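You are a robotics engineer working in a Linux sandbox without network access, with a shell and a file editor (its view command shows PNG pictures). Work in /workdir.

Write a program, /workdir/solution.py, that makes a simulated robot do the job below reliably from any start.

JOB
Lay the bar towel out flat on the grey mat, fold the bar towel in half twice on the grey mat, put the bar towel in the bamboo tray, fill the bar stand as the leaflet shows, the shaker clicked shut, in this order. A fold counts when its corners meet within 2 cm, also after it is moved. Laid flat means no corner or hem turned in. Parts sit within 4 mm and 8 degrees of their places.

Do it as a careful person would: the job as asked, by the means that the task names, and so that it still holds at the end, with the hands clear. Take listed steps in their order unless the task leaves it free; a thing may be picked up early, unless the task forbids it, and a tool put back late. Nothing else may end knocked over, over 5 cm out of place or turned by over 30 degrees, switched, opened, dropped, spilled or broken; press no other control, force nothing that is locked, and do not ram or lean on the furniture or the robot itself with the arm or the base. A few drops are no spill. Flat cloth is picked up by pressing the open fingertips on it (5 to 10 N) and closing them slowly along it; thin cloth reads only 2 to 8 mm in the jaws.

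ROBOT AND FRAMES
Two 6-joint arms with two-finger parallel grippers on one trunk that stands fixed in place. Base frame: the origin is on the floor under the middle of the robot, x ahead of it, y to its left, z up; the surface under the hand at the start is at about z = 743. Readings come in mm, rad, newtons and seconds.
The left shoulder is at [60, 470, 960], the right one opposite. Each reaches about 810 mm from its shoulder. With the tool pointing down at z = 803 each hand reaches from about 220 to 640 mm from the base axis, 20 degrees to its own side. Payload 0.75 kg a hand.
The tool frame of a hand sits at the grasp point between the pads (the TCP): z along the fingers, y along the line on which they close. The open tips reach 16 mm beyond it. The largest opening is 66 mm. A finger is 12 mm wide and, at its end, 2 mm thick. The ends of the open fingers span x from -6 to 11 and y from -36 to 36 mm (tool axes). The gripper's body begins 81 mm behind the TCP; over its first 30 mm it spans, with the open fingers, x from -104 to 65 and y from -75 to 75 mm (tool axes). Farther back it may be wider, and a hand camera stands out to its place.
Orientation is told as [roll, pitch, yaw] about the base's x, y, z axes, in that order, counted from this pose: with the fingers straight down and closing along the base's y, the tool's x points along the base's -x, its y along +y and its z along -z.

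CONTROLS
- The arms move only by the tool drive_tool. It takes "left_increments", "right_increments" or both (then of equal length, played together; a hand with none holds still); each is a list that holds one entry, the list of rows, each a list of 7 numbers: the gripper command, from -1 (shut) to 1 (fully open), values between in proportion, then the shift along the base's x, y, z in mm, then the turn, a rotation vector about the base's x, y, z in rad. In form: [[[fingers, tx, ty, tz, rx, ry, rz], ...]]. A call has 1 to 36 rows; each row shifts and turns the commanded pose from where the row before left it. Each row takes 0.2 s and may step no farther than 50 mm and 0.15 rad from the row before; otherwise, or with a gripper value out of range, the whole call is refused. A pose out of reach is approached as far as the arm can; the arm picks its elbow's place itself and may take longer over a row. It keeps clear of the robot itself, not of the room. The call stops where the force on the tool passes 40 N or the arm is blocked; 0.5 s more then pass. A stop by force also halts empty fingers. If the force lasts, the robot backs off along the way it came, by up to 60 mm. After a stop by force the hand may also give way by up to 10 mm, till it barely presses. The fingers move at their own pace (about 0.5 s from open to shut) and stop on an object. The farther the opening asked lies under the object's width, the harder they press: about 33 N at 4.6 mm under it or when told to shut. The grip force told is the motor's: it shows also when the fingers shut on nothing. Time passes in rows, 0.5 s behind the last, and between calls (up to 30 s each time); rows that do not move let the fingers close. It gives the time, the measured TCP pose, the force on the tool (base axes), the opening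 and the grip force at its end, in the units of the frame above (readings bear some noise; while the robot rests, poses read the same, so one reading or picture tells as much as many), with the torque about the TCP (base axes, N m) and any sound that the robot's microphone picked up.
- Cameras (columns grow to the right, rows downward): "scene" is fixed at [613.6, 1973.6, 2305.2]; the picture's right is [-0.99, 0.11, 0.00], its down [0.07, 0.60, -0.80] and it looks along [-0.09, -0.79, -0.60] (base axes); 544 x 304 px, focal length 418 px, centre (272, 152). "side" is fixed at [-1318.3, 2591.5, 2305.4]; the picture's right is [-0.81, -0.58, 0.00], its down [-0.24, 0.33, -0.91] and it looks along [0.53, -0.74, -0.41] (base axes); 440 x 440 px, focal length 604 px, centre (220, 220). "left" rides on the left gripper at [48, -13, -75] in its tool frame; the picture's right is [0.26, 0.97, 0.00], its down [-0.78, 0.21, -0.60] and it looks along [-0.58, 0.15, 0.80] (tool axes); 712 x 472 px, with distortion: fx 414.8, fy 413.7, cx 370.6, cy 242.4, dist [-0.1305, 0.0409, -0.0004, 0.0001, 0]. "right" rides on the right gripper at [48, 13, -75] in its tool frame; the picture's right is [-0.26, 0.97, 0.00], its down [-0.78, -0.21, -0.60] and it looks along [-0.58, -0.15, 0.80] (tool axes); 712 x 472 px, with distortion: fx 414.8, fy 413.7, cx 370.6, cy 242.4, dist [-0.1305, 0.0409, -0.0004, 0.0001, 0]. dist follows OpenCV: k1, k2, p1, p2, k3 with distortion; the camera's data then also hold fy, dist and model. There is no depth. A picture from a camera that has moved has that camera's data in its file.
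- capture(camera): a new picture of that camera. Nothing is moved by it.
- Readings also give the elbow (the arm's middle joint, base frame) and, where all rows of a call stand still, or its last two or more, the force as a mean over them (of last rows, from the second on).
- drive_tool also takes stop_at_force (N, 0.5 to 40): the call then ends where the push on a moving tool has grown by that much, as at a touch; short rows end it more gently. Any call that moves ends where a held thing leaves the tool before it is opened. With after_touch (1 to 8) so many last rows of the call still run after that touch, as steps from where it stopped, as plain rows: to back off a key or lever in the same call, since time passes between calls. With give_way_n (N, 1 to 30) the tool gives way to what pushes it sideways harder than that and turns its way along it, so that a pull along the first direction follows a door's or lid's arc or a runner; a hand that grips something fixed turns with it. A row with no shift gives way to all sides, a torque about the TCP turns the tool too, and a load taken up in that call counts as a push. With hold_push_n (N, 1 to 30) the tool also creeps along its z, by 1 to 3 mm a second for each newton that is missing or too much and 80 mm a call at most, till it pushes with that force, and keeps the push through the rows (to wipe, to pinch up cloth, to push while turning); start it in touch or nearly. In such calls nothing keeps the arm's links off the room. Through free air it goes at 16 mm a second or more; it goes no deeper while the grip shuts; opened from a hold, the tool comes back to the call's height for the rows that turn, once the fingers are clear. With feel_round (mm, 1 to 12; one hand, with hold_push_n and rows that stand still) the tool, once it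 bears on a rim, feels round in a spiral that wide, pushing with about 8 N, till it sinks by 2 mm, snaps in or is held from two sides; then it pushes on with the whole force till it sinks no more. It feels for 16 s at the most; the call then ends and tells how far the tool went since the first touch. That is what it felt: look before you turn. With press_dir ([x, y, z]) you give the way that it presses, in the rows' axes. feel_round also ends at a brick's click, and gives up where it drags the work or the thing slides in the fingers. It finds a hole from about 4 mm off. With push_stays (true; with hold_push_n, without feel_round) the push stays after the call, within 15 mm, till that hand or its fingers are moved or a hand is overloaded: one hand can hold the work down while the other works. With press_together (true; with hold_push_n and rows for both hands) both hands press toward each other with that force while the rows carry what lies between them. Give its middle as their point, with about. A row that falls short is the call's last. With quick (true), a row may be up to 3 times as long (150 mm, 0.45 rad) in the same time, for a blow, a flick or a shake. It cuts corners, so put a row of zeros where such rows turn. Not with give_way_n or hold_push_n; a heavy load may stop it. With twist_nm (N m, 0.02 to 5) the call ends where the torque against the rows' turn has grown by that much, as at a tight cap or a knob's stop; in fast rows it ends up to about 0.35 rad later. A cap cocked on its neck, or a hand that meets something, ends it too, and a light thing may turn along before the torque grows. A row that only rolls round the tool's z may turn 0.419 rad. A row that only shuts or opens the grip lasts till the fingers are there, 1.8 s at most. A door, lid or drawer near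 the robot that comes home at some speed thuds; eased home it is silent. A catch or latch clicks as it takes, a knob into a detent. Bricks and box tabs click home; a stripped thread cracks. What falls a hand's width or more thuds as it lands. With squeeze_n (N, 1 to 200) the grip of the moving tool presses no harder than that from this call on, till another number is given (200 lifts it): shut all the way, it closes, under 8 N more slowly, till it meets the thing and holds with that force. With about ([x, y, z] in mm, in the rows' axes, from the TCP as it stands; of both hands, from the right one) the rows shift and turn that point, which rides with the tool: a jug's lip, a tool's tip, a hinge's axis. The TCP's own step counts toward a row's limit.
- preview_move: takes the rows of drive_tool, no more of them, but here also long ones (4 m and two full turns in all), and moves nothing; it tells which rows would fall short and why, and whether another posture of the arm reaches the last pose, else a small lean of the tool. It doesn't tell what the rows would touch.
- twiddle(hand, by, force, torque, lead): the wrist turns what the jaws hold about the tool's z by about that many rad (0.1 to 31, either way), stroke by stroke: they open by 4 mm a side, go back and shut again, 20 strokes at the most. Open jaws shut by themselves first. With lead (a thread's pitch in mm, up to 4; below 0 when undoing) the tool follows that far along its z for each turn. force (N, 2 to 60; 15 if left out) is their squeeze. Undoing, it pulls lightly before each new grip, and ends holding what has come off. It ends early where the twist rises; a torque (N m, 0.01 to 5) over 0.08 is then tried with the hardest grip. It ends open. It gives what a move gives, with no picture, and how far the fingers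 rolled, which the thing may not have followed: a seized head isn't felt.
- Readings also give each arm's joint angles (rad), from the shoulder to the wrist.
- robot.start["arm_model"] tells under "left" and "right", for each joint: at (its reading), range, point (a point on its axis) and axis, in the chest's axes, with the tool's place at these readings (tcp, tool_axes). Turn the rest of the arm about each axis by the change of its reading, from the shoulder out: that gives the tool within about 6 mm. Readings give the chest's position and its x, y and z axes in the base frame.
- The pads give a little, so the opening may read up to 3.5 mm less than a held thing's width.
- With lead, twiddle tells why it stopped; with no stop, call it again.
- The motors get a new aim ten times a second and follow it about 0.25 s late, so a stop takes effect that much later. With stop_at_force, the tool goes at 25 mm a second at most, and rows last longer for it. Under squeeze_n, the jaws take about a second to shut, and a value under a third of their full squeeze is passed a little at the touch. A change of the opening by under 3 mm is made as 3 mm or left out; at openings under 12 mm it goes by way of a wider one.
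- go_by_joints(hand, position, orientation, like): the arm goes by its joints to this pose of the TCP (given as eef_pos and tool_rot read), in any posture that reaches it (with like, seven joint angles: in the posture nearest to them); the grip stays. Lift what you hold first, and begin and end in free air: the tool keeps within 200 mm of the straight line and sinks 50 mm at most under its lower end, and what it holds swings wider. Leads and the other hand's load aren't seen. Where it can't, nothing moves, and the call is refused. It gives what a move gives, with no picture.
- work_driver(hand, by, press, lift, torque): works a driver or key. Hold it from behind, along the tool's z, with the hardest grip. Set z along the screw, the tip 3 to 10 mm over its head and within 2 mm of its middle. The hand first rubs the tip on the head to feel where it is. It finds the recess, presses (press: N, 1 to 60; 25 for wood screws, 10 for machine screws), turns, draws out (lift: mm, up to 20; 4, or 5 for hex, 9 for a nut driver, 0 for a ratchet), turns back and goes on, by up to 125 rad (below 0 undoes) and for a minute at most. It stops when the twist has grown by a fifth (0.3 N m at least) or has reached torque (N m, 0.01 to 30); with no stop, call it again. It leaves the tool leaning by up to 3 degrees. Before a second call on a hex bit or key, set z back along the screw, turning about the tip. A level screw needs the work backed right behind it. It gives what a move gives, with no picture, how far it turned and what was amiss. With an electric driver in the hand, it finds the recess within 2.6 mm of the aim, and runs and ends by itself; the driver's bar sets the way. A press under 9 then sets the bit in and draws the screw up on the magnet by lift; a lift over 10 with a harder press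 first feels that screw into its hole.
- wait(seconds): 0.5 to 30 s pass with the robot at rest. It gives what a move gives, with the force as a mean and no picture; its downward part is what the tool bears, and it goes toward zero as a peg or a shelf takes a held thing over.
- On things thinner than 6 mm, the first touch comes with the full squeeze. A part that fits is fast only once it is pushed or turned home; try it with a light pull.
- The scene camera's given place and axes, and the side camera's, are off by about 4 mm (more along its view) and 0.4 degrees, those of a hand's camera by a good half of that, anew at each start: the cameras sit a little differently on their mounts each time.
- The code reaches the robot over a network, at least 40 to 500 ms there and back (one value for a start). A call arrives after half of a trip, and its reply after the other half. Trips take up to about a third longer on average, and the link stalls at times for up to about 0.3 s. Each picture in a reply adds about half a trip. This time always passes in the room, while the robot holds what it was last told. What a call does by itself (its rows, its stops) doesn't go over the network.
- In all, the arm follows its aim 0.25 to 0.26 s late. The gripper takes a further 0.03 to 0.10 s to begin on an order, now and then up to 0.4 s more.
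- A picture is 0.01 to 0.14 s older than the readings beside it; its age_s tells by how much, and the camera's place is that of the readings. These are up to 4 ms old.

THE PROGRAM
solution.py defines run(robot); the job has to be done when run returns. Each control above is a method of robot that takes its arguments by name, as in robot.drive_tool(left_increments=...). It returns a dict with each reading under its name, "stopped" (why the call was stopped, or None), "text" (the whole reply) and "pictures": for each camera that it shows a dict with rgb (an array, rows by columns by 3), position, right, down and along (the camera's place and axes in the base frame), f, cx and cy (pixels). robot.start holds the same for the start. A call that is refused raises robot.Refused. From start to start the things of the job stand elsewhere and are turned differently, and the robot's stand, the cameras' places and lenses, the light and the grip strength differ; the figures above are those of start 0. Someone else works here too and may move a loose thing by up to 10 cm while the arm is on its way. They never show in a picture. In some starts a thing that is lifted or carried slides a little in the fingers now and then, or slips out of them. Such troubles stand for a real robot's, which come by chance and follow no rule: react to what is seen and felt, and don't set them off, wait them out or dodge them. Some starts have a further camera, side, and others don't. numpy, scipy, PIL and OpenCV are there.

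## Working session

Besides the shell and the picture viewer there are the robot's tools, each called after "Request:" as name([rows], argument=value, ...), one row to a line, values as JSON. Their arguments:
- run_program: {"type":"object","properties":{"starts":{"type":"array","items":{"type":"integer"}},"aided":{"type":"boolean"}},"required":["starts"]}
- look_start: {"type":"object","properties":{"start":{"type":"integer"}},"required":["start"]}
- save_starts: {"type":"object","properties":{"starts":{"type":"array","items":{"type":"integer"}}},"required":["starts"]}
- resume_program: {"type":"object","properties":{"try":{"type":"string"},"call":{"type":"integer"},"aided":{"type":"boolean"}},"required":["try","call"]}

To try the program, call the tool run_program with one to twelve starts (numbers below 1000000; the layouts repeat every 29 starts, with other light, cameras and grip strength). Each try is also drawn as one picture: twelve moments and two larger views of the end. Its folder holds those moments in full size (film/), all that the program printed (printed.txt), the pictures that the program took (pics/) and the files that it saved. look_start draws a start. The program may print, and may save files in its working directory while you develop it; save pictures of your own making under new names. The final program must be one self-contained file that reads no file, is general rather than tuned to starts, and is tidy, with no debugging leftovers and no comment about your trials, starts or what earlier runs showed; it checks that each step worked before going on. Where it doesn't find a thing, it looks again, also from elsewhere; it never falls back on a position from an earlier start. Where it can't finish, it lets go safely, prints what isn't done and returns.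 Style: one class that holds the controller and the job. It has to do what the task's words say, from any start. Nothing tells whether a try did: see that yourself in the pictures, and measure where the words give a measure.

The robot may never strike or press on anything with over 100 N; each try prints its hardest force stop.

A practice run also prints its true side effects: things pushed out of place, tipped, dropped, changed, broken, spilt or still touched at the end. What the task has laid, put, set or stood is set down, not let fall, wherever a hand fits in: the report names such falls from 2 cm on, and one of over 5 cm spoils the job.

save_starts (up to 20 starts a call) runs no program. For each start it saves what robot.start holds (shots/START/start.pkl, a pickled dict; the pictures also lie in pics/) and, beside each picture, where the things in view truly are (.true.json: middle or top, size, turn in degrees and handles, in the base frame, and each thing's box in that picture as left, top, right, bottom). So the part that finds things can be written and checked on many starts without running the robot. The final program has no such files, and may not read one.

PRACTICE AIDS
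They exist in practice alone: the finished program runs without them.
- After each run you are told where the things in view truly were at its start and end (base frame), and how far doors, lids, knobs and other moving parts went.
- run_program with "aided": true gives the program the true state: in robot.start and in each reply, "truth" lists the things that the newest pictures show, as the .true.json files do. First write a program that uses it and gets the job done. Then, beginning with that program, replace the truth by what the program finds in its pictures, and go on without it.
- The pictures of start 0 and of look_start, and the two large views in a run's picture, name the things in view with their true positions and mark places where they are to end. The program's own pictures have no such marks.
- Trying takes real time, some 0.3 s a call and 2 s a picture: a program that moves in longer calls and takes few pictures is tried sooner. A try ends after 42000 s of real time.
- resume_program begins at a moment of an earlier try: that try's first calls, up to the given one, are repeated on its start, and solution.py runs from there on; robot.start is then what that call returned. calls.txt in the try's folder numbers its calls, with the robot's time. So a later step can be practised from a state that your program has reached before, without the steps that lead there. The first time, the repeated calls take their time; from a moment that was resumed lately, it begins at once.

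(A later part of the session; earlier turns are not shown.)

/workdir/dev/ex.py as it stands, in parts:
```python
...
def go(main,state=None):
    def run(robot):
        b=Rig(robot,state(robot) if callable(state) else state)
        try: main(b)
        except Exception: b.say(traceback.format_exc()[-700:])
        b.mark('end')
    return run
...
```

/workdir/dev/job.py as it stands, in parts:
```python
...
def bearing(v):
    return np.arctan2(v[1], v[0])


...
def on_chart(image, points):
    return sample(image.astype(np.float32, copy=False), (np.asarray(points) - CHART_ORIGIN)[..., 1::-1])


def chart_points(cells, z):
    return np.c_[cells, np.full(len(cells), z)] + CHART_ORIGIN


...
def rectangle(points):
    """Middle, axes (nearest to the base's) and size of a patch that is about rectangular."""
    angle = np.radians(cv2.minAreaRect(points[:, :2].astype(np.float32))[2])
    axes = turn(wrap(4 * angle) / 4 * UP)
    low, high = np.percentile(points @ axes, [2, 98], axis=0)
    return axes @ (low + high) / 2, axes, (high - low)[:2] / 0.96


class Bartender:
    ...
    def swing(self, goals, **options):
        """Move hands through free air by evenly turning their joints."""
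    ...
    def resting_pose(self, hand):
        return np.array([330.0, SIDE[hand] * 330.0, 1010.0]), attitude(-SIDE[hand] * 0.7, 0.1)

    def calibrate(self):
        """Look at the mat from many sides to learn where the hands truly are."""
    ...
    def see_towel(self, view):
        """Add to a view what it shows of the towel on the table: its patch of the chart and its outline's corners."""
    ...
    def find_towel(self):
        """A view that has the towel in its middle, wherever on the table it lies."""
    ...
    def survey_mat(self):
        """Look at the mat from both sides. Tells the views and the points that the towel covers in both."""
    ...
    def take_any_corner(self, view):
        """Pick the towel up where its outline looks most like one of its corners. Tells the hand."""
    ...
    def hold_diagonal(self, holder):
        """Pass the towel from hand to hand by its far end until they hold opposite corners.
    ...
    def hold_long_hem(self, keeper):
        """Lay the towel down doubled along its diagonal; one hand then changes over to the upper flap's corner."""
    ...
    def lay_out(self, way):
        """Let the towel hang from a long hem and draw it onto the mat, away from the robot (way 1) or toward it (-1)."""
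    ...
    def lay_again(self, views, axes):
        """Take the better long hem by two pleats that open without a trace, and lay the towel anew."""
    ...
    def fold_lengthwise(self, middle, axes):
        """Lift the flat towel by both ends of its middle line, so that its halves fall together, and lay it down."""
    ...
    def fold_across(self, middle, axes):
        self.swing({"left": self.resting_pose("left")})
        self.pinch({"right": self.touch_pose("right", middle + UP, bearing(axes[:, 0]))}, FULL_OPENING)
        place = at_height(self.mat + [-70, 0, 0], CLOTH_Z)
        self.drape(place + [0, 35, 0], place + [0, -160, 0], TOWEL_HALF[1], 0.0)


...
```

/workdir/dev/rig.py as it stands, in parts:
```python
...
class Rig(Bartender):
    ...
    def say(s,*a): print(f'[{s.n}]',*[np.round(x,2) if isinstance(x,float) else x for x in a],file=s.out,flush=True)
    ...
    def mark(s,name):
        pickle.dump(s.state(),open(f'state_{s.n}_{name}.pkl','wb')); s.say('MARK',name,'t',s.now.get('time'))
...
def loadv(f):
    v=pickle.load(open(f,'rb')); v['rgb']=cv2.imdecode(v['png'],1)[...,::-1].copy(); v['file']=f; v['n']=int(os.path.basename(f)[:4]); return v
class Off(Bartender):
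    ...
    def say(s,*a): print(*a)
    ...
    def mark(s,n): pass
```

```bash
cd /workdir && cat > solution.py <<'E'
import sys; sys.path.insert(0,'/workdir/dev')
from ex import *
def main(b):
    b.calibrate()
    b.swing({h:b.resting_pose(h) for h in HANDS}); b.mark('cal')
    b.hold_long_hem(b.hold_diagonal(b.take_any_corner(b.find_towel())))
    b.lay_out(-1)
    def sv(n):
        views,pts=b.survey_mat(); m,a,s=rectangle(pts); b.say('RECT',m-b.mat,bearing(a[:,0]),s,len(pts)); b.mark(n); return views,m,a
    views,m,a=sv('laid')
    if b.truth['bar towel']['lies_open']<0.95:
        b.lay_again(views,a); views,m,a=sv('flat')
    if b.truth['bar towel']['lies_open']>0.9:
        b.fold_lengthwise(m,a); views,m,a=sv('f1')
        b.fold_across(m,a); views,m,a=sv('f2')
run=go(main)
E
```

```text
(no output)
```

Request:
run_program(starts=[0,2,4,7,9,15], aided=true)

```text
start 0: the program ran to its end; ended at 178 s after 81 calls; force stops 0; side effects: bar towel is still touched; picture: runs/019_start0/film.png
truly, at the start (base frame, mm): bar towel middle [674.0, -397.0, 763.0], its own corners [[721.0, -451.0, 752.0], [776.0, -385.0, 743.0], [745.0, -347.0, 758.0], [612.0, -490.0, 741.0]], 19% lying open; grey mat top [456.0, -30.0, 743.0], turned -90.0 degrees; towel tray top [392.0, -413.0, 746.0], turned -86.0 degrees; bamboo bar stand middle [597.0, 416.0, 755.0], turned 65.0 degrees; gold shaker tin middle [389.0, 514.0, 790.0], turned -4.0 degrees; gold jigger middle [357.0, 265.0, 777.0], turned -46.0 degrees; small bitters bottle middle [382.0, 429.0, 785.0], turned 95.0 degrees; wooden muddler middle [327.0, 443.0, 802.0], turned -121.0 degrees; gold strainer dome middle [447.0, 260.0, 764.0], turned -162.0 degrees; gold shaker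 cap middle [418.0, 361.0, 751.0], turned 12.0 degrees
truly, at the end (base frame, mm): bar towel middle [511.0, -53.0, 749.0], its own corners [[451.0, 86.0, 751.0], [533.0, 143.0, 744.0], [356.0, -181.0, 744.0], [551.0, -257.0, 750.0]], 58% lying open; grey mat top [456.0, -30.0, 743.0], turned -90.0 degrees; towel tray top [392.0, -413.0, 746.0], turned -86.0 degrees; bamboo bar stand middle [597.0, 416.0, 755.0], turned 65.0 degrees; gold shaker tin middle [389.0, 514.0, 790.0], turned -4.0 degrees; gold jigger middle [357.0, 265.0, 777.0], turned -46.0 degrees; small bitters bottle middle [382.0, 429.0, 785.0], turned 95.0 degrees; wooden muddler middle [327.0, 443.0, 802.0], turned -121.0 degrees; gold strainer dome middle [447.0, 260.0, 764.0], turned -162.0 degrees; gold shaker cap middle [418.0, 361.0, 751.0], turned 12.0 degrees; bamboo tray middle [392.0, -413.0, 751.0], turned -86.0 degrees

start 2: the program ran to its end; ended at 217 s after 115 calls; force stops 0; side effects: none; picture: runs/019_start2/film.png
truly, at the start (base frame, mm): bar towel middle [650.0, -303.0, 761.0], its own corners [[672.0, -366.0, 741.0], [760.0, -320.0, 753.0], [725.0, -247.0, 741.0], [558.0, -358.0, 741.0]], 18% lying open; grey mat top [456.0, 20.0, 743.0], turned -90.0 degrees; towel tray top [409.0, -406.0, 746.0], turned -90.0 degrees; bamboo bar stand middle [585.0, 359.0, 755.0], turned -103.0 degrees; gold shaker tin middle [473.0, 456.0, 790.0], turned 80.0 degrees; gold jigger middle [283.0, 460.0, 777.0], turned -109.0 degrees; small bitters bottle middle [424.0, 367.0, 785.0], turned -136.0 degrees; wooden muddler middle [399.0, 477.0, 802.0], turned -111.0 degrees; gold strainer dome middle [332.0, 303.0, 764.0], turned 111.0 degrees; gold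 shaker cap middle [343.0, 389.0, 751.0], turned 114.0 degrees; bamboo tray middle [409.0, -406.0, 751.0], turned -90.0 degrees
truly, at the end (base frame, mm): bar towel middle [442.0, 8.0, 745.0], its own corners [[424.0, 204.0, 744.0], [561.0, 187.0, 744.0], [544.0, -185.0, 744.0], [439.0, -173.0, 744.0]], 71% lying open; grey mat top [456.0, 20.0, 743.0], turned -90.0 degrees; towel tray top [409.0, -406.0, 746.0], turned -90.0 degrees; bamboo bar stand middle [585.0, 359.0, 755.0], turned -103.0 degrees; gold shaker tin middle [473.0, 456.0, 790.0], turned 80.0 degrees; gold jigger middle [283.0, 460.0, 777.0], turned -109.0 degrees; small bitters bottle middle [424.0, 367.0, 785.0], turned -136.0 degrees; wooden muddler middle [399.0, 477.0, 802.0], turned -111.0 degrees; gold strainer dome middle [332.0, 303.0, 764.0], turned 111.0 degrees; gold shaker cap middle [343.0, 389.0, 751.0], turned 114.0 degrees; bamboo tray middle [409.0, -406.0, 751.0], turned -90.0 degrees

start 4: the program ran to its end; ended at 175 s after 103 calls; force stops 0; side effects: none; picture: runs/019_start4/film.png
truly, at the start (base frame, mm): bar towel middle [574.0, -377.0, 762.0], its own corners [[602.0, -438.0, 741.0], [679.0, -386.0, 752.0], [619.0, -339.0, 783.0], [503.0, -465.0, 741.0]], 20% lying open; grey mat top [406.0, 20.0, 743.0], turned -90.0 degrees; towel tray top [351.0, -410.0, 746.0], turned -87.0 degrees; bamboo bar stand middle [532.0, 439.0, 755.0], turned -79.0 degrees; gold shaker tin middle [321.0, 516.0, 790.0], turned 97.0 degrees; gold jigger middle [304.0, 293.0, 777.0], turned -1.0 degrees; small bitters bottle middle [261.0, 349.0, 785.0], turned -117.0 degrees; wooden muddler middle [323.0, 364.0, 802.0], turned -93.0 degrees;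 gold strainer dome middle [423.0, 384.0, 764.0], turned 87.0 degrees; gold shaker cap middle [534.0, 273.0, 751.0], turned 31.0 degrees; bamboo tray middle [351.0, -410.0, 751.0], turned -87.0 degrees
truly, at the end (base frame, mm): bar towel middle [411.0, 11.0, 747.0], its own corners [[323.0, 196.0, 744.0], [537.0, 202.0, 745.0], [542.0, -173.0, 744.0], [307.0, -168.0, 744.0]], 86% lying open; grey mat top [406.0, 20.0, 743.0], turned -90.0 degrees; towel tray top [351.0, -410.0, 746.0], turned -87.0 degrees; bamboo bar stand middle [532.0, 439.0, 755.0], turned -79.0 degrees; gold shaker tin middle [321.0, 516.0, 790.0], turned 97.0 degrees; gold jigger middle [304.0, 293.0, 777.0], turned -1.0 degrees; small bitters bottle middle [261.0, 349.0, 785.0], turned -117.0 degrees; wooden muddler middle [323.0, 364.0, 802.0], turned -93.0 degrees; gold strainer dome middle [423.0, 384.0, 764.0], turned 87.0 degrees; gold shaker cap middle [534.0, 273.0, 751.0], turned 31.0 degrees; bamboo tray middle [351.0, -410.0, 751.0], turned -87.0 degrees

start 7: the program ran to its end; ended at 144 s after 90 calls; force stops 0; side effects: bar towel is still touched; picture: runs/019_start7/film.png
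truly, at the start (base frame, mm): bar towel middle [628.0, -363.0, 759.0], its own corners [[649.0, -423.0, 741.0], [735.0, -376.0, 762.0], [731.0, -336.0, 753.0], [536.0, -448.0, 741.0]], 22% lying open; grey mat top [406.0, -30.0, 743.0], turned -90.0 degrees; towel tray top [331.0, -431.0, 746.0], turned -87.0 degrees; bamboo bar stand middle [560.0, 375.0, 755.0], turned -62.0 degrees; gold shaker tin middle [309.0, 459.0, 790.0], turned 8.0 degrees; gold jigger middle [305.0, 235.0, 777.0], turned 109.0 degrees; small bitters bottle middle [520.0, 221.0, 785.0], turned 57.0 degrees; wooden muddler middle [285.0, 357.0, 802.0], turned -82.0 degrees; gold strainer dome middle [362.0, 344.0, 764.0], turned -34.0 degrees; gold shaker cap middle [275.0, 307.0, 751.0], turned -90.0 degrees; bamboo tray middle [331.0, -431.0, 751.0], turned -87.0 degrees
truly, at the end (base frame, mm): bar towel middle [468.0, 87.0, 886.0], its own corners [[457.0, 169.0, 996.0], [439.0, 109.0, 814.0], [442.0, 45.0, 744.0], [462.0, 56.0, 775.0]], 13% lying open; grey mat top [406.0, -30.0, 743.0], turned -90.0 degrees; towel tray top [331.0, -431.0, 746.0], turned -87.0 degrees; bamboo bar stand middle [560.0, 375.0, 755.0], turned -62.0 degrees; gold shaker tin middle [309.0, 459.0, 790.0], turned 8.0 degrees; gold jigger middle [305.0, 235.0, 777.0], turned 109.0 degrees; small bitters bottle middle [520.0, 221.0, 785.0], turned 57.0 degrees; wooden muddler middle [285.0, 357.0, 802.0], turned -82.0 degrees; gold strainer dome middle [362.0, 344.0, 764.0], turned -34.0 degrees; bamboo tray middle [331.0, -431.0, 751.0], turned -87.0 degrees; leaflet middle [772.0, 304.0, 873.0], turned -93.0 degrees

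start 9: the program ran to its end; ended at 222 s after 115 calls; force stops 0; side effects: none; picture: runs/019_start9/film.png
truly, at the start (base frame, mm): bar towel middle [655.0, -443.0, 762.0], its own corners [[687.0, -516.0, 741.0], [755.0, -463.0, 749.0], [722.0, -380.0, 741.0], [576.0, -517.0, 741.0]], 20% lying open; grey mat top [456.0, -30.0, 743.0], turned -90.0 degrees; towel tray top [390.0, -433.0, 746.0], turned -93.0 degrees; bamboo bar stand middle [623.0, 327.0, 755.0], turned -71.0 degrees; gold shaker tin middle [477.0, 483.0, 790.0], turned 171.0 degrees; gold jigger middle [407.0, 300.0, 777.0], turned -139.0 degrees; small bitters bottle middle [298.0, 330.0, 785.0], turned -141.0 degrees; wooden muddler middle [306.0, 410.0, 802.0], turned -61.0 degrees; gold strainer dome middle [427.0, 388.0, 764.0], turned 90.0 degrees; gold shaker cap middle [484.0, 257.0, 751.0], turned 93.0 degrees; bamboo tray middle [390.0, -433.0, 751.0], turned -93.0 degrees
truly, at the end (base frame, mm): bar towel middle [442.0, -38.0, 746.0], its own corners [[403.0, 160.0, 744.0], [576.0, 140.0, 746.0], [546.0, -235.0, 744.0], [407.0, -204.0, 746.0]], 78% lying open; grey mat top [456.0, -30.0, 743.0], turned -90.0 degrees; towel tray top [390.0, -433.0, 746.0], turned -93.0 degrees; bamboo bar stand middle [623.0, 327.0, 755.0], turned -71.0 degrees; gold shaker tin middle [477.0, 483.0, 790.0], turned 171.0 degrees; gold jigger middle [407.0, 300.0, 777.0], turned -139.0 degrees; small bitters bottle middle [298.0, 330.0, 785.0], turned -141.0 degrees; wooden muddler middle [306.0, 410.0, 802.0], turned -61.0 degrees; gold strainer dome middle [427.0, 388.0, 764.0], turned 90.0 degrees; gold shaker cap middle [484.0, 257.0, 751.0], turned 93.0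 degrees; bamboo tray middle [390.0, -433.0, 751.0], turned -93.0 degrees

start 15: the program ran to its end; ended at 189 s after 119 calls; force stops 0; side effects: none; picture: runs/019_start15/film.png
truly, at the start (base frame, mm): bar towel middle [577.0, -488.0, 761.0], its own corners [[611.0, -560.0, 741.0], [681.0, -503.0, 741.0], [658.0, -450.0, 742.0], [511.0, -578.0, 741.0]], 20% lying open; grey mat top [406.0, -80.0, 743.0], turned -90.0 degrees; towel tray top [356.0, -472.0, 746.0], turned -91.0 degrees; bamboo bar stand middle [551.0, 321.0, 755.0], turned -87.0 degrees; gold shaker tin middle [409.0, 382.0, 790.0], turned -158.0 degrees; gold jigger middle [336.0, 318.0, 777.0], turned 172.0 degrees; small bitters bottle middle [276.0, 428.0, 785.0], turned -103.0 degrees; wooden muddler middle [407.0, 236.0, 802.0], turned -87.0 degrees; gold strainer dome middle [340.0, 218.0, 764.0], turned 91.0 degrees; bamboo tray middle [356.0, -472.0, 751.0], turned -91.0 degrees
truly, at the end (base frame, mm): bar towel middle [447.0, -44.0, 750.0], its own corners [[481.0, 105.0, 744.0], [328.0, 18.0, 744.0], [467.0, -240.0, 744.0], [325.0, -142.0, 744.0]], 46% lying open; grey mat top [406.0, -80.0, 743.0], turned -90.0 degrees; towel tray top [356.0, -472.0, 746.0], turned -91.0 degrees; bamboo bar stand middle [551.0, 321.0, 755.0], turned -87.0 degrees; gold shaker tin middle [409.0, 382.0, 790.0], turned -158.0 degrees; gold jigger middle [336.0, 318.0, 777.0], turned 172.0 degrees; small bitters bottle middle [276.0, 428.0, 785.0], turned -103.0 degrees; wooden muddler middle [407.0, 236.0, 802.0], turned -87.0 degrees; gold strainer dome middle [340.0, 218.0, 764.0], turned 91.0 degrees; gold shaker cap middle [236.0, 205.0, 751.0],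 turned -177.0 degrees; bamboo tray middle [356.0, -472.0, 751.0], turned -91.0 degrees
```

```bash
cd /workdir && python3 tools/tw.py '019_start*' 75 200 6 320; for d in runs/019_start*; do echo $d; grep -h -E "taut|RECT|Trouble|down|pinch" $d/out.txt | cut -c1-160; done
```

```text
20 0.12739872932434082
runs/019_start0
[64] pinch {'right': 2.8}
[75] pinch {'left': 2.0}
    raise Trouble("the corner of the towel's upper flap is hidden")
job.Trouble: the corner of the towel's upper flap is hidden
runs/019_start15
[64] pinch {'right': 3.0}
[75] pinch {'left': 3.0}
[86] pinch {'left': 2.4}
[88] taut 316.5 11.2 -0.15 [ 0.5  0.2 -2.2] [ 0.4 -0.1 -2.9] 2.4 3.0
[89] taut 329.26 12.76 -0.85 [-5.2  5.  -4.1] [5.  3.3 0.5] 2.4 3.0
[90] taut 337.21 7.95 6.9 [ 7.8 -8.6  3.8] [5.7 5.2 1.1] 2.4 3.0
[91] taut 345.98 8.77 1.45 [-7.3  3.7 -4.7] [4.6 6.6 2.9] 2.4 3.0
[92] taut 350.12 4.14 9.8 [  5.4 -10.6   3.1] [5.3 9.  2.6] 2.4 3.0
[93] down 352.63 [-3.9 -0.7  0.9] [1.9 6.2 3.3]
[98] RECT [17.3 -7.6  1. ] -0.02 [233.  369.9] 85987
[103] pinch {'left': 2.4, 'right': 2.4}
[105] taut 317.74 9.1 5.15 [ 3.4 -6.7  2.4] [3.3 3.6 0.9] 2.4 2.4
[106] taut 328.5 10.76 4.8 [ 4.9 -6.3  2.7] [3.5 3.3 2.2] 2.4 2.4
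[107] taut 341.17 12.67 4.7 [ 4.6 -6.3  2.3] [1.8 3.1 0.9] 2.4 2.4
[108] taut 352.06 10.89 4.3 [ 5.6 -6.1  1.9] [3.3 2.5 1.6] 2.4 2.4
[109] taut 363.91 11.84 4.45 [ 6.  -6.3  2. ] [3.4 2.6 0.5] 2.4 2.4
[110] taut 375.56 11.65 4.9 [ 5.3 -6.3  1.9] [3.9 3.5 0.6] 2.4 2.4
[111] taut 385.9 10.34 5.8 [ 4.6 -7.6  2.2] [3.6 4.  1.7] 2.4 2.4
[112] taut 396.73 10.83 6.95 [ 4.6 -8.5  1.3] [3.3 5.4 1.1] 2.4 2.4
[113] taut 406.03 9.29 7.5 [ 4.9 -8.7  1.7] [3.7 6.3 1.3] 2.4 2.4
[114] down 399.84 [-6.8  1.4  1.3] [-4.5  0.7  4.3]
[119] RECT [20.8 36.3  1. ] 0.03 [171.4 313.4] 43678
runs/019_start2
[64] pinch {'right': 2.6}
[75] pinch {'left': 2.4}
[86] pinch {'left': 2.4}
[88] taut 313.35 12.68 -4.6 [-7.8  4.6 -5.3] [-7.5 -4.6 -4.2] 2.4 2.2
[89] taut 323.59 10.24 4.1 [ 8.  -5.3  3.5] [3.8 2.9 3.1] 2.4 2.2
[90] taut 333.88 10.28 6.55 [ 8.4 -6.   3.8] [7.9 7.1 4.1] 2.4 2.2
[91] taut 341.27 7.39 2.5 [-7.7  2.2 -4.6] [8.8 7.2 2.7] 2.4 2.2
[92] taut 344.69 3.42 2.9 [ 1.4 -5.9  2.5] [-7.4 -0.1 -4.2] 2.4 2.2
[93] down 343.48 [ 0.3 -5.5  7.7] [2.3 2.7 3.5]
[98] RECT [21.1 -9.7  1. ] -0.02 [228.3 372.5] 84611
[103] pinch {'left': 2.9, 'right': 2.7}
[105] taut 315.88 10.35 -4.2 [-7.7  3.6 -3.3] [-8.4 -4.8 -4.4] 2.7 2.7
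[106] taut 326.24 10.36 2.7 [ 0.6 -0.6 -0.7] [7.2 4.8 3.2] 2.9 2.7
[107] taut 336.45 10.21 5.6 [ 9.4 -5.3  3.5] [8.2 5.9 3.4] 2.9 2.7
[108] taut 348.26 11.81 -3.55 [-8.3  3.2 -5.3] [-7.5 -3.9 -5. ] 2.9 2.7
[109] taut 352.58 4.32 6.2 [ 3.3 -4.6 -0.1] [6.4 7.8 3.2] 2.9 2.7
[110] down 352.26 [ 2.5 -2.1  3.1] [1.2 1.5 2.1]
[115] RECT [  3.  -12.9   1. ] -0.03 [189.5 373.4] 70062
runs/019_start4
[64] pinch {'right': 3.1}
[75] pinch {'left': 1.6}
[86] pinch {'left': 2.5}
[88] taut 313.75 10.85 1.7 [ 5.7 -4.5  3.4] [-1.5 -1.1 -3.9] 2.5 2.8
[89] taut 323.58 9.83 5.15 [ 6.5 -4.6  2.5] [7.8 5.7 3.5] 2.5 2.8
[90] taut 335.69 12.11 3.95 [ 6.6 -4.   2.1] [7.3 3.9 3.5] 2.5 2.8
[91] taut 345.09 9.39 5.2 [ 6.  -4.9  1.9] [6.8 5.5 2.7] 2.5 2.8
[92] taut 350.58 5.49 7.1 [ 6.3 -7.   2.3] [7.1 7.2 3.4] 2.5 2.8
[93] down 350.59 [ 0.9 -4.7  8.2] [2.3 0.6 6.2]
[98] RECT [20.1 -7.5  1. ] 0.0 [238.4 369.1] 87710
[103] pinch {'left': 0.0, 'right': 0.0}
    self.pinch(goals)
  File "/workdir/dev/job.py", line 737, in pinch
    raise Trouble(f"the towel is not in the {hand} hand")
job.Trouble: the towel is not in the left hand
runs/019_start7
[64] pinch {'right': 2.9}
[76] pinch {'left': 1.9}
[87] pinch {'left': 2.6}
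[89] taut 295.53 10.44 2.8 [-7.9 -1.9 -4.1] [-5.7  3.7 -3.1] 2.6 2.6
    half = self.tauten(place + [-way * 60, 0, 300])
  File "/workdir/dev/job.py", line 824, in tauten
    raise Trouble(f"the towel is not in the {hand} hand")
job.Trouble: the towel is not in the right hand
runs/019_start9
[64] pinch {'right': 2.9}
[75] pinch {'left': 2.9}
[86] pinch {'left': 2.2}
[88] taut 315.17 12.7 3.45 [ 8.1 -6.4  4.2] [-0.4  0.5 -3.6] 2.2 2.6
[89] taut 327.08 11.91 -3.9 [-7.   5.2 -4.6] [-9.5 -2.6 -5.2] 2.2 2.6
[90] taut 333.21 6.13 3.2 [-4.8  0.1 -1.7] [7.1 6.5 3. ] 2.2 2.6
[91] taut 339.14 5.93 8.4 [ 8.7 -9.2  3.3] [9.5 7.6 3.7] 2.2 2.6
[92] down 339.48 [ 2.2 -2.4  7. ] [ 3.1 -0.2  4.4]
[97] RECT [24.3 -8.7  1. ] 0.0 [238.  369.5] 87457
[102] pinch {'left': 2.9, 'right': 2.9}
[104] taut 315.08 10.07 -0.25 [-6.9  5.6 -5. ] [9.3 5.1 2.3] 2.9 2.9
[105] taut 327.44 12.36 1.1 [ 7.7 -6.3  2.9] [-9.2 -4.1 -5.2] 2.9 2.9
[106] taut 338.79 11.34 5.1 [ 8.1 -5.9  4.1] [8.2 4.3 4.4] 2.9 2.9
[107] taut 351.81 13.03 0.4 [-7.8  5.  -5.2] [9.7 5.8 3.9] 2.9 2.9
[108] taut 359.39 7.58 7.25 [ 9.1 -8.6  3.8] [9.1 5.9 2.9] 2.9 2.9
[109] taut 363.52 4.13 4.4 [ 7.9 -9.5  2.9] [-9.1 -0.7 -4.6] 2.9 2.9
[110] down 366.51 [ 1.1 -2.   1.7] [2.6 3.9 1.6]
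[115] RECT [ 2.2 -9.   1. ] -0.07 [212.6 372.3] 77800
```

View /workdir/view/a.jpg

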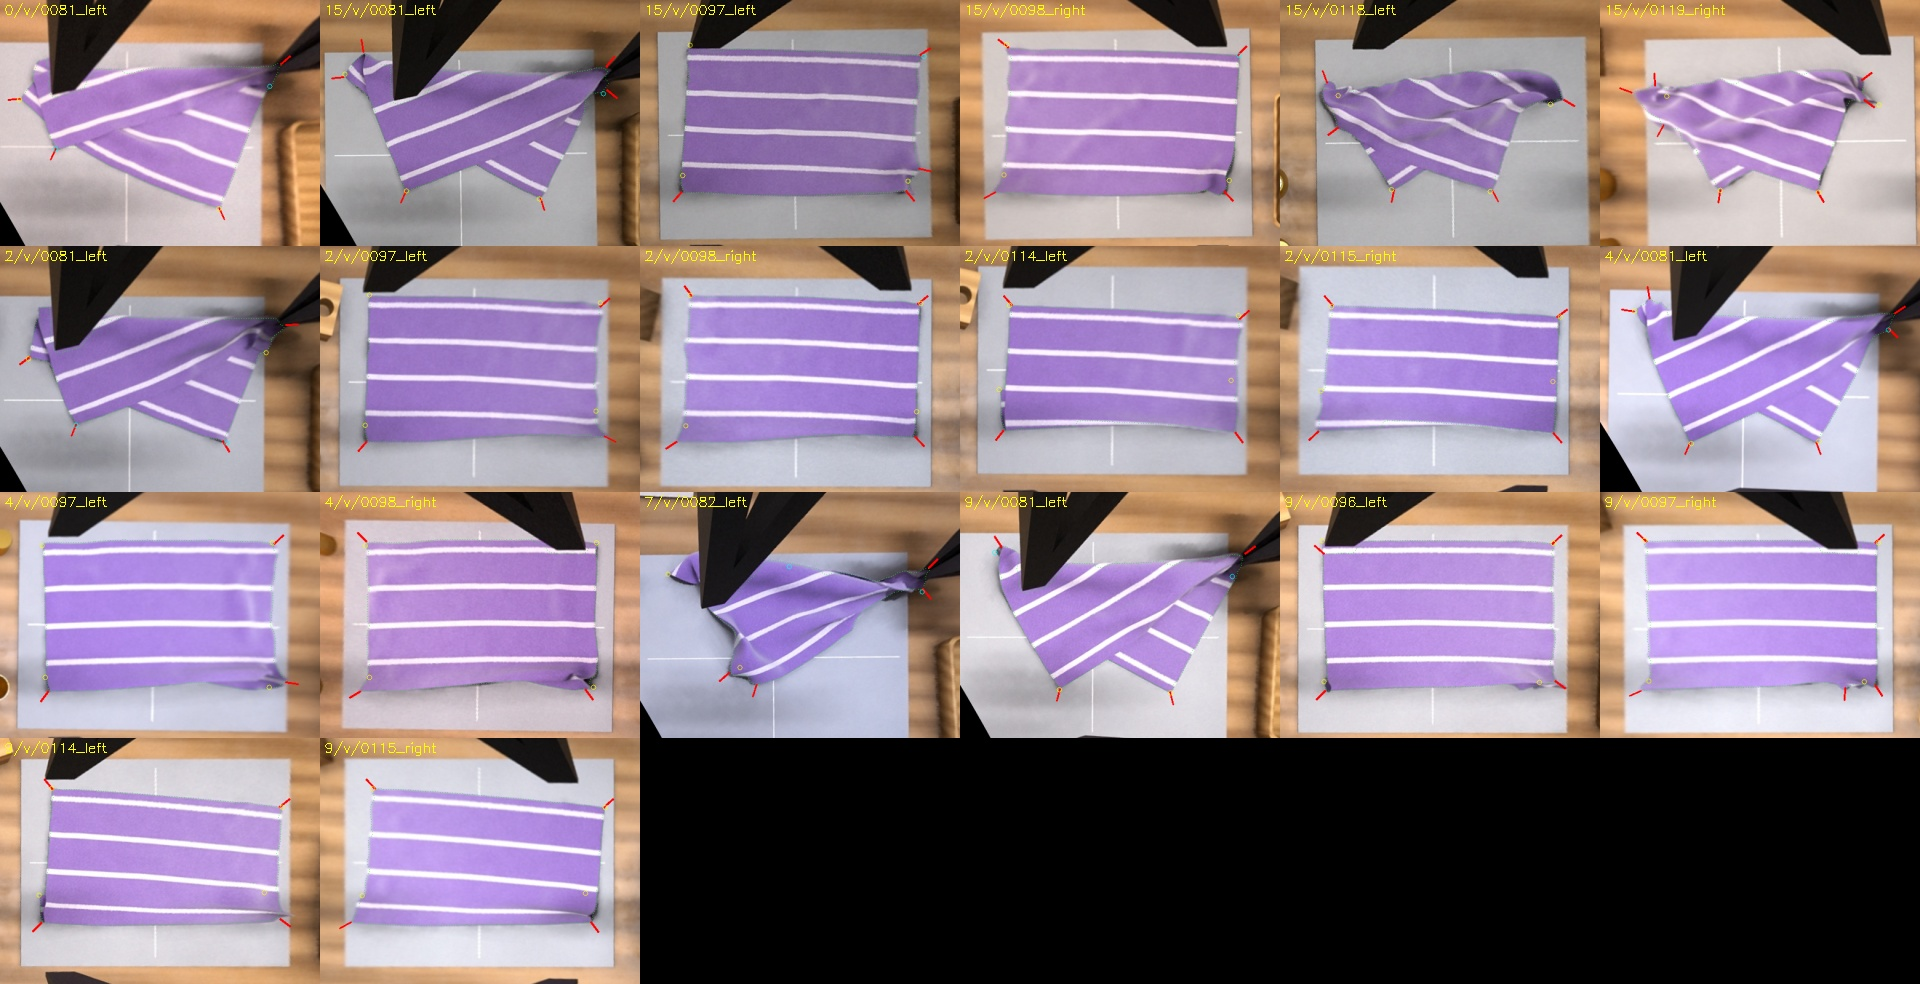

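```bash
cd /workdir && python3 tools/tw.py '019_start*' 60 74 6 320; grep -h -E "take|end |flap" runs/019_start*/out.txt | sed 's/array//g; s/np.float64//g; s/  */ /g' | cut -c1-260 | grep -v MARK; sed -n '30,60p' runs/019_start7/moves.txt | cut -c1-250
```

```text
6 0.15257048606872559
[58] take right {'point': ([ 606.2, -491.3, 744. ]), 'inward': ([0.3, 0.9, 0. ]), 'long': ([-0.4, 0.9, -0. ]), 'short': ([0.9, 0.4, 0. ]), 'score': (0.7344511514829467)}
[70] end {'point': ([434.2, 72.7, 744. ]), 'inward': ([ 0.5, -0.9, 0. ]), 'long': ([-0.4, -0.9, -0. ]), 'short': ([ 1. , -0.2, 0. ]), 'score': (0.34499993503590776)} len 368.56 stripes [-0.2 1. 0. ]
[81] flap right [366.3 27.9 744. ] []
 b.hold_long_hem(b.hold_diagonal(b.take_any_corner(b.find_towel())))
 raise Trouble("the corner of the towel's upper flap is hidden")
job.Trouble: the corner of the towel's upper flap is hidden
[58] take right {'point': ([ 514.4, -569.8, 744. ]), 'inward': ([0.4, 0.9, 0. ]), 'long': ([-0.3, 1. , -0. ]), 'short': ([1. , 0.3, 0. ]), 'score': (0.6343288928795667)}
[70] end {'point': ([404. , 75.6, 744. ]), 'inward': ([ 0.1, -1. , 0. ]), 'long': ([-0.6, -0.8, -0. ]), 'short': ([ 0.8, -0.6, 0. ]), 'score': (0.00850269179908078)} len 393.96 stripes [-0.3 1. 0. ]
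[81] flap right [314.2 -13. 744. ] [{'point': ([343.4, 15.5, 744. ]), 'inward': ([ 0.9, -0.4, 0. ]), 'long': ([ 0.3, -0.9, 0. ]), 'short': ([0.9, 0.4, 0. ]), 'score': (0.77048363718155)}]
[58] take right {'point': ([ 560.4, -360.4, 744. ]), 'inward': ([0.6, 0.8, 0. ]), 'long': ([-0.2, 1. , -0. ]), 'short': ([1. , 0.1, 0. ]), 'score': (0.6518162338714615)}
[70] end {'point': ([428.2, 95.1, 744. ]), 'inward': ([ 0.6, -0.8, 0. ]), 'long': ([-0.3, -1. , -0. ]), 'short': ([ 1. , -0.2, 0. ]), 'score': (-0.001117780575381186)} len 374.43 stripes [-0.4 0.9 0. ]
[81] flap right [368.2 73.5 744. ] [{'point': ([420.3, 104.6, 744. ]), 'inward': ([ 0.9, -0.4, 0. ]), 'long': ([ 0.3, -0.9, 0. ]), 'short': ([0.9, 0.5, 0. ]), 'score': (0.6264957260430168)}]
[58] take right {'point': ([ 491. , -472.2, 744. ]), 'inward': ([0.4, 0.9, 0. ]), 'long': ([-0.4, 0.9, -0. ]), 'short': ([1. , 0.3, 0. ]), 'score': (0.6989714178398542)}
[70] end {'point': ([406.3, 102.3, 744. ]), 'inward': ([-0.8, -0.6, 0. ]), 'long': ([-0.3, -1. , -0. ]), 'short': ([-1. , -0.2, -0. ]), 'score': (-0.2672696111069362)} len 386.73 stripes [-0.3 1. 0. ]
[81] flap right [311.9 70.4 744. ] [{'point': ([325.6, 100.2, 744. ]), 'inward': ([ 0.9, -0.4, 0. ]), 'long': ([ 0.4, -0.9, 0. ]), 'short': ([0.9, 0.4, 0. ]), 'score': (0.769876296806191)}]
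[58] take right {'point': ([ 537.5, -445.5, 744. ]), 'inward': ([0.5, 0.8, 0. ]), 'long': ([-0.2, 1. , -0. ]), 'short': ([1. , 0.2, 0. ]), 'score': (0.6229075710751977)}
[70] end {'point': ([219.5, 46. , 744. ]), 'inward': ([ 0.8, -0.6, 0. ]), 'long': ([ 1., -0., 0.]), 'short': ([ 0.2, -1. , -0. ]), 'score': (-0.06311689809782053)} len 364.1 stripes [-0.8 0.6 0. ]
[82] flap right [318.8 32.7 744. ] [{'point': ([381.4, 42.4, 744. ]), 'inward': ([ 0.6, -0.8, 0. ]), 'long': ([-0.2, -1. , -0. ]), 'short': ([ 1. , -0.2, 0. ]), 'score': (-0.26081459071900476)}, {'point': ([362. , -2.4, 744. ]), 'inward': ([ 1. , -0.3, 0. ]), 
[58] take right {'point': ([ 582.6, -515.6, 744. ]), 'inward': ([0.5, 0.9, 0. ]), 'long': ([-0.3, 1. , -0. ]), 'short': ([1. , 0.2, 0. ]), 'score': (0.6478387269495052)}
[70] end {'point': ([434.5, 100.1, 744. ]), 'inward': ([-0.3, -1. , 0. ]), 'long': ([ 0.5, -0.9, 0. ]), 'short': ([-0.9, -0.5, -0. ]), 'score': (0.7551175765835267)} len 397.47 stripes [-0.5 0.9 0. ]
[81] flap right [376.2 24.9 744. ] [{'point': ([383.5, 21.9, 744. ]), 'inward': ([ 1. , -0.3, 0. ]), 'long': ([ 0.5, -0.9, 0. ]), 'short': ([0.8, 0.6, 0. ]), 'score': (0.7672186441319911)}]
57 drive_tool {} t 66.8 real 1 ('r', 3, [491.8, -357.5, 1080.4], [-7.3, -2.2, -3.8], 65.9)  
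59 drive_tool {} t 67.8 real 1 ('l', 1, [331.4, 324.7, 1012.1], [1.1, -0.6, -2.2], 65.9)  
60 drive_tool {} t 71.0 real 2 ('r', 13, [569.8, -426.5, 832.0], [0.2, 0.8, 2.2], 51.8)  
61 drive_tool {} t 72.2 real 1 ('r', 3, [565.3, -425.8, 771.3], [2.3, 0.6, 0.8], 51.8)  
62 drive_tool {} t 73.0 real 2 ('r', 1, [563.7, -426.0, 760.4], [0.5, 0.3, 1.6], 51.8)  
63 drive_tool {'hold_push_n': 6, 'press_dir': [0, 0, -1]} t 81.5 real 27 ('r', 10, [565.1, -426.5, 757.4], [1.6, 1.1, 7.7], 2.9)  
64 drive_tool {} t 82.5 real 4 ('r', 2, [560.5, -427.0, 775.3], [-0.6, -0.8, -2.8], 2.9)  
65 drive_tool {} t 83.3 real 2 ('l', 1, [333.9, 325.3, 1012.1], [-3.5, 1.8, -1.4], 65.9)  
66 drive_tool {} t 86.3 real 9 ('r', 12, [537.0, -426.6, 1129.6], [0.6, -0.6, -2.5], 2.9)  
67 drive_tool {} t 89.5 real 8 ('r', 13, [351.1, 82.2, 1191.1], [-4.0, -6.0, -5.3], 2.9)  
68 drive_tool {} t 94.1 real 15 ('r', 20, [347.6, -289.5, 836.3], [0.8, 0.7, 2.4], 2.9)  
69 drive_tool {} t 96.0 real 6 ('l', 7, [276.8, 113.4, 1082.5], [-2.7, 4.6, -2.3], 65.9)  
71 drive_tool {} t 98.4 real 5 ('l', 7, [245.4, 9.9, 837.5], [0.1, -2.0, 1.7], 51.8)  
72 drive_tool {} t 99.6 real 3 ('l', 3, [243.2, 13.1, 775.1], [-0.4, -1.6, 1.7], 51.8)  
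73 drive_tool {} t 100.3 real 2 ('l', 1, [242.8, 16.3, 764.8], [0.2, -2.5, 2.0], 51.8)  
74 drive_tool {'hold_push_n': 6, 'press_dir': [0, 0, -1]} t 102.8 real 6 ('l', 10, [241.7, 17.5, 760.0], [0.9, 0.8, 1.8], 31.7) stopped in row 6 (left hand): the held thing left the tool; the commanded pose is now the measured one 
75 drive_tool {} t 109.2 real 15 ('l', 3, [241.6, 17.4, 760.0], [0.4, -0.4, -0.1], 1.9)  
76 drive_tool {} t 110.1 real 3 ('l', 2, [241.6, 18.0, 786.0], [-0.5, 0.7, -2.9], 1.9)  
77 drive_tool {} t 118.0 real 20 ('l', 36, [288.6, 115.6, 957.4], [-2.9, 4.1, -0.7], 1.9) ('r', 36, [287.2, -241.2, 955.5], [-1.1, 0.4, 0.5], 2.9)  
78 drive_tool {} t 120.6 real 7 ('l', 10, [518.5, 114.1, 789.1], [-5.3, 3.5, 0.7], 1.9) ('r', 10, [517.7, -241.9, 785.9], [-6.0, -1.1, 0.7], 2.9)  
79 drive_tool {} t 122.0 real 4 ('l', 3, [519.9, 114.4, 788.4], [-6.0, 4.4, 1.2], 65.9)  
80 drive_tool {} t 123.0 real 3 ('l', 2, [517.2, 116.0, 839.4], [-0.9, 1.1, -2.9], 65.9)  
81 drive_tool {} t 125.2 real 6 ('l', 8, [305.8, 115.7, 1037.9], [3.1, -4.9, 0.5], 65.9)  
83 drive_tool {} t 127.6 real 7 ('l', 8, [392.4, -21.6, 840.4], [-5.3, 7.3, 0.6], 51.8)  
84 drive_tool {} t 128.8 real 4 ('l', 3, [398.8, -23.0, 776.9], [-4.5, 8.4, 0.6], 51.8)  
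85 drive_tool {} t 129.6 real 2 ('l', 1, [396.5, -24.7, 769.1], [1.2, -1.4, 3.5], 51.8)  
86 drive_tool {'hold_push_n': 6, 'press_dir': [0, 0, -1]} t 137.9 real 31 ('l', 10, [397.0, -27.7, 763.2], [-0.7, 0.9, 7.5], 2.6)  
87 drive_tool {} t 138.9 real 3 ('l', 2, [394.0, -22.8, 772.7], [3.1, -4.2, -2.2], 2.6)  
88 drive_tool {} t 141.7 real 8 ('l', 11, [449.5, 102.1, 1069.7], [-7.9, -1.8, -3.9], 2.6) ('r', 11, [448.9, -180.4, 1054.9], [-2.9, 4.9, -3.2], 2.9)  
89 drive_tool {} t 142.5 real 2 ('l', 1, [458.1, 106.1, 1064.2], [-7.9, -1.9, -4.1], 2.6) ('r', 1, [455.2, -186.8, 1064.3], [-5.7, 3.7, -3.1], 2.6)  
90 drive_tool {} t 143.9 real 4 ('l', 1, [468.2, 121.5, 1054.6], [1.0, -0.7, 0.2], 2.6) ('r', 1, [464.0, -205.4, 1061.1], [-3.7, -2.2, -3.3], 0.0) stopped in row 1 (right hand): the held thing left the tool; the commanded pose is now the measured one
```

View /workdir/view/a.jpg

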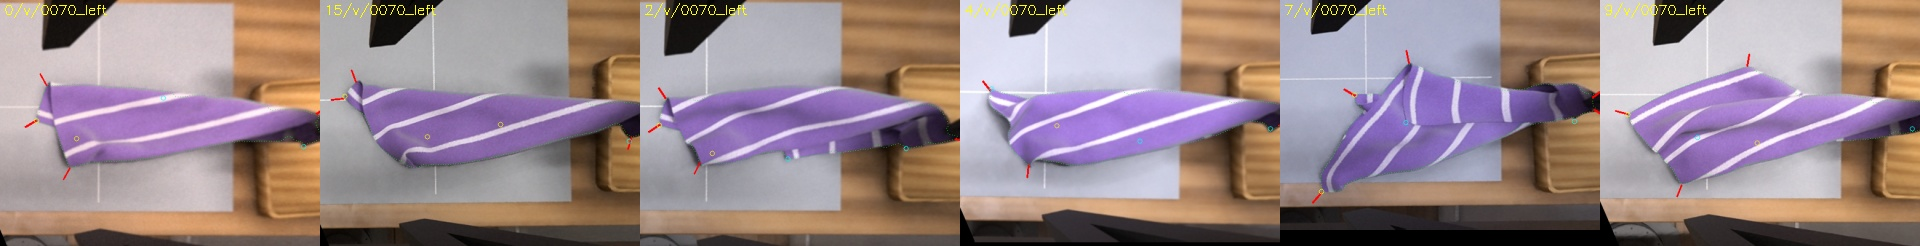

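```bash
cd /workdir
cat > /tmp/t.py <<'E'
import sys; sys.path[:0]=['/workdir/dev','/workdir/tools']
from rig import *
for s,n in ((4,97),(2,97),(9,96),(15,97)):
    b=Off(f'/workdir/runs/019_start{s}'); v=b.see_towel(loadv(f'/workdir/runs/019_start{s}/v/{n:04d}_left.pkl'))
    m,a,sz=rectangle(chart_points(np.argwhere(v['towel']),744))
    xs=np.arange(-160,160,0.5); t=on_chart(v['tint'],m+xs[:,None,None]*a[:,0]+np.arange(40,80)[:,None]*a[:,1]).mean(1)
    k=t>0.3; print(s,sz,xs[1:][k[1:]!=k[:-1]], v['truth']['bar towel']['lies_open'],v['towel'].sum(), v['truth']['bar towel']['own_corners'])
E
python3 /tmp/t.py
```

```text
4 [240.  374.3] [-120.5  -78.5  -69.5  -19.   -10.    41.    50.5  101.5  110.   121.5] 0.86 89677 [[323.0, 196.0, 744.0], [537.0, 202.0, 745.0], [542.0, -173.0, 744.0], [307.0, -168.0, 744.0]]
2 [228.1 375. ] [-117.5  -77.5  -70.   -19.5  -11.5   39.5   47.5   98.5  106.   117.5] 0.83 85358 [[385.0, 199.0, 744.0], [597.0, 192.0, 744.0], [584.0, -183.0, 744.0], [408.0, -176.0, 744.0]]
9 [238.1 372. ] [-118.5  -76.5  -67.   -17.5   -8.    41.5   50.5  100.5  110.   120.5] 0.86 88020 [[370.0, 147.0, 744.0], [598.0, 151.0, 746.0], [595.0, -226.0, 744.0], [369.0, -203.0, 744.0]]
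15 [232.9 374.6] [-119.5  -76.5  -68.5  -19.5  -11.5   40.    48.    99.5  107.5  119. ] 0.86 87145 [[338.0, 102.0, 744.0], [547.0, 92.0, 749.0], [529.0, -282.0, 750.0], [329.0, -264.0, 744.0]]
```

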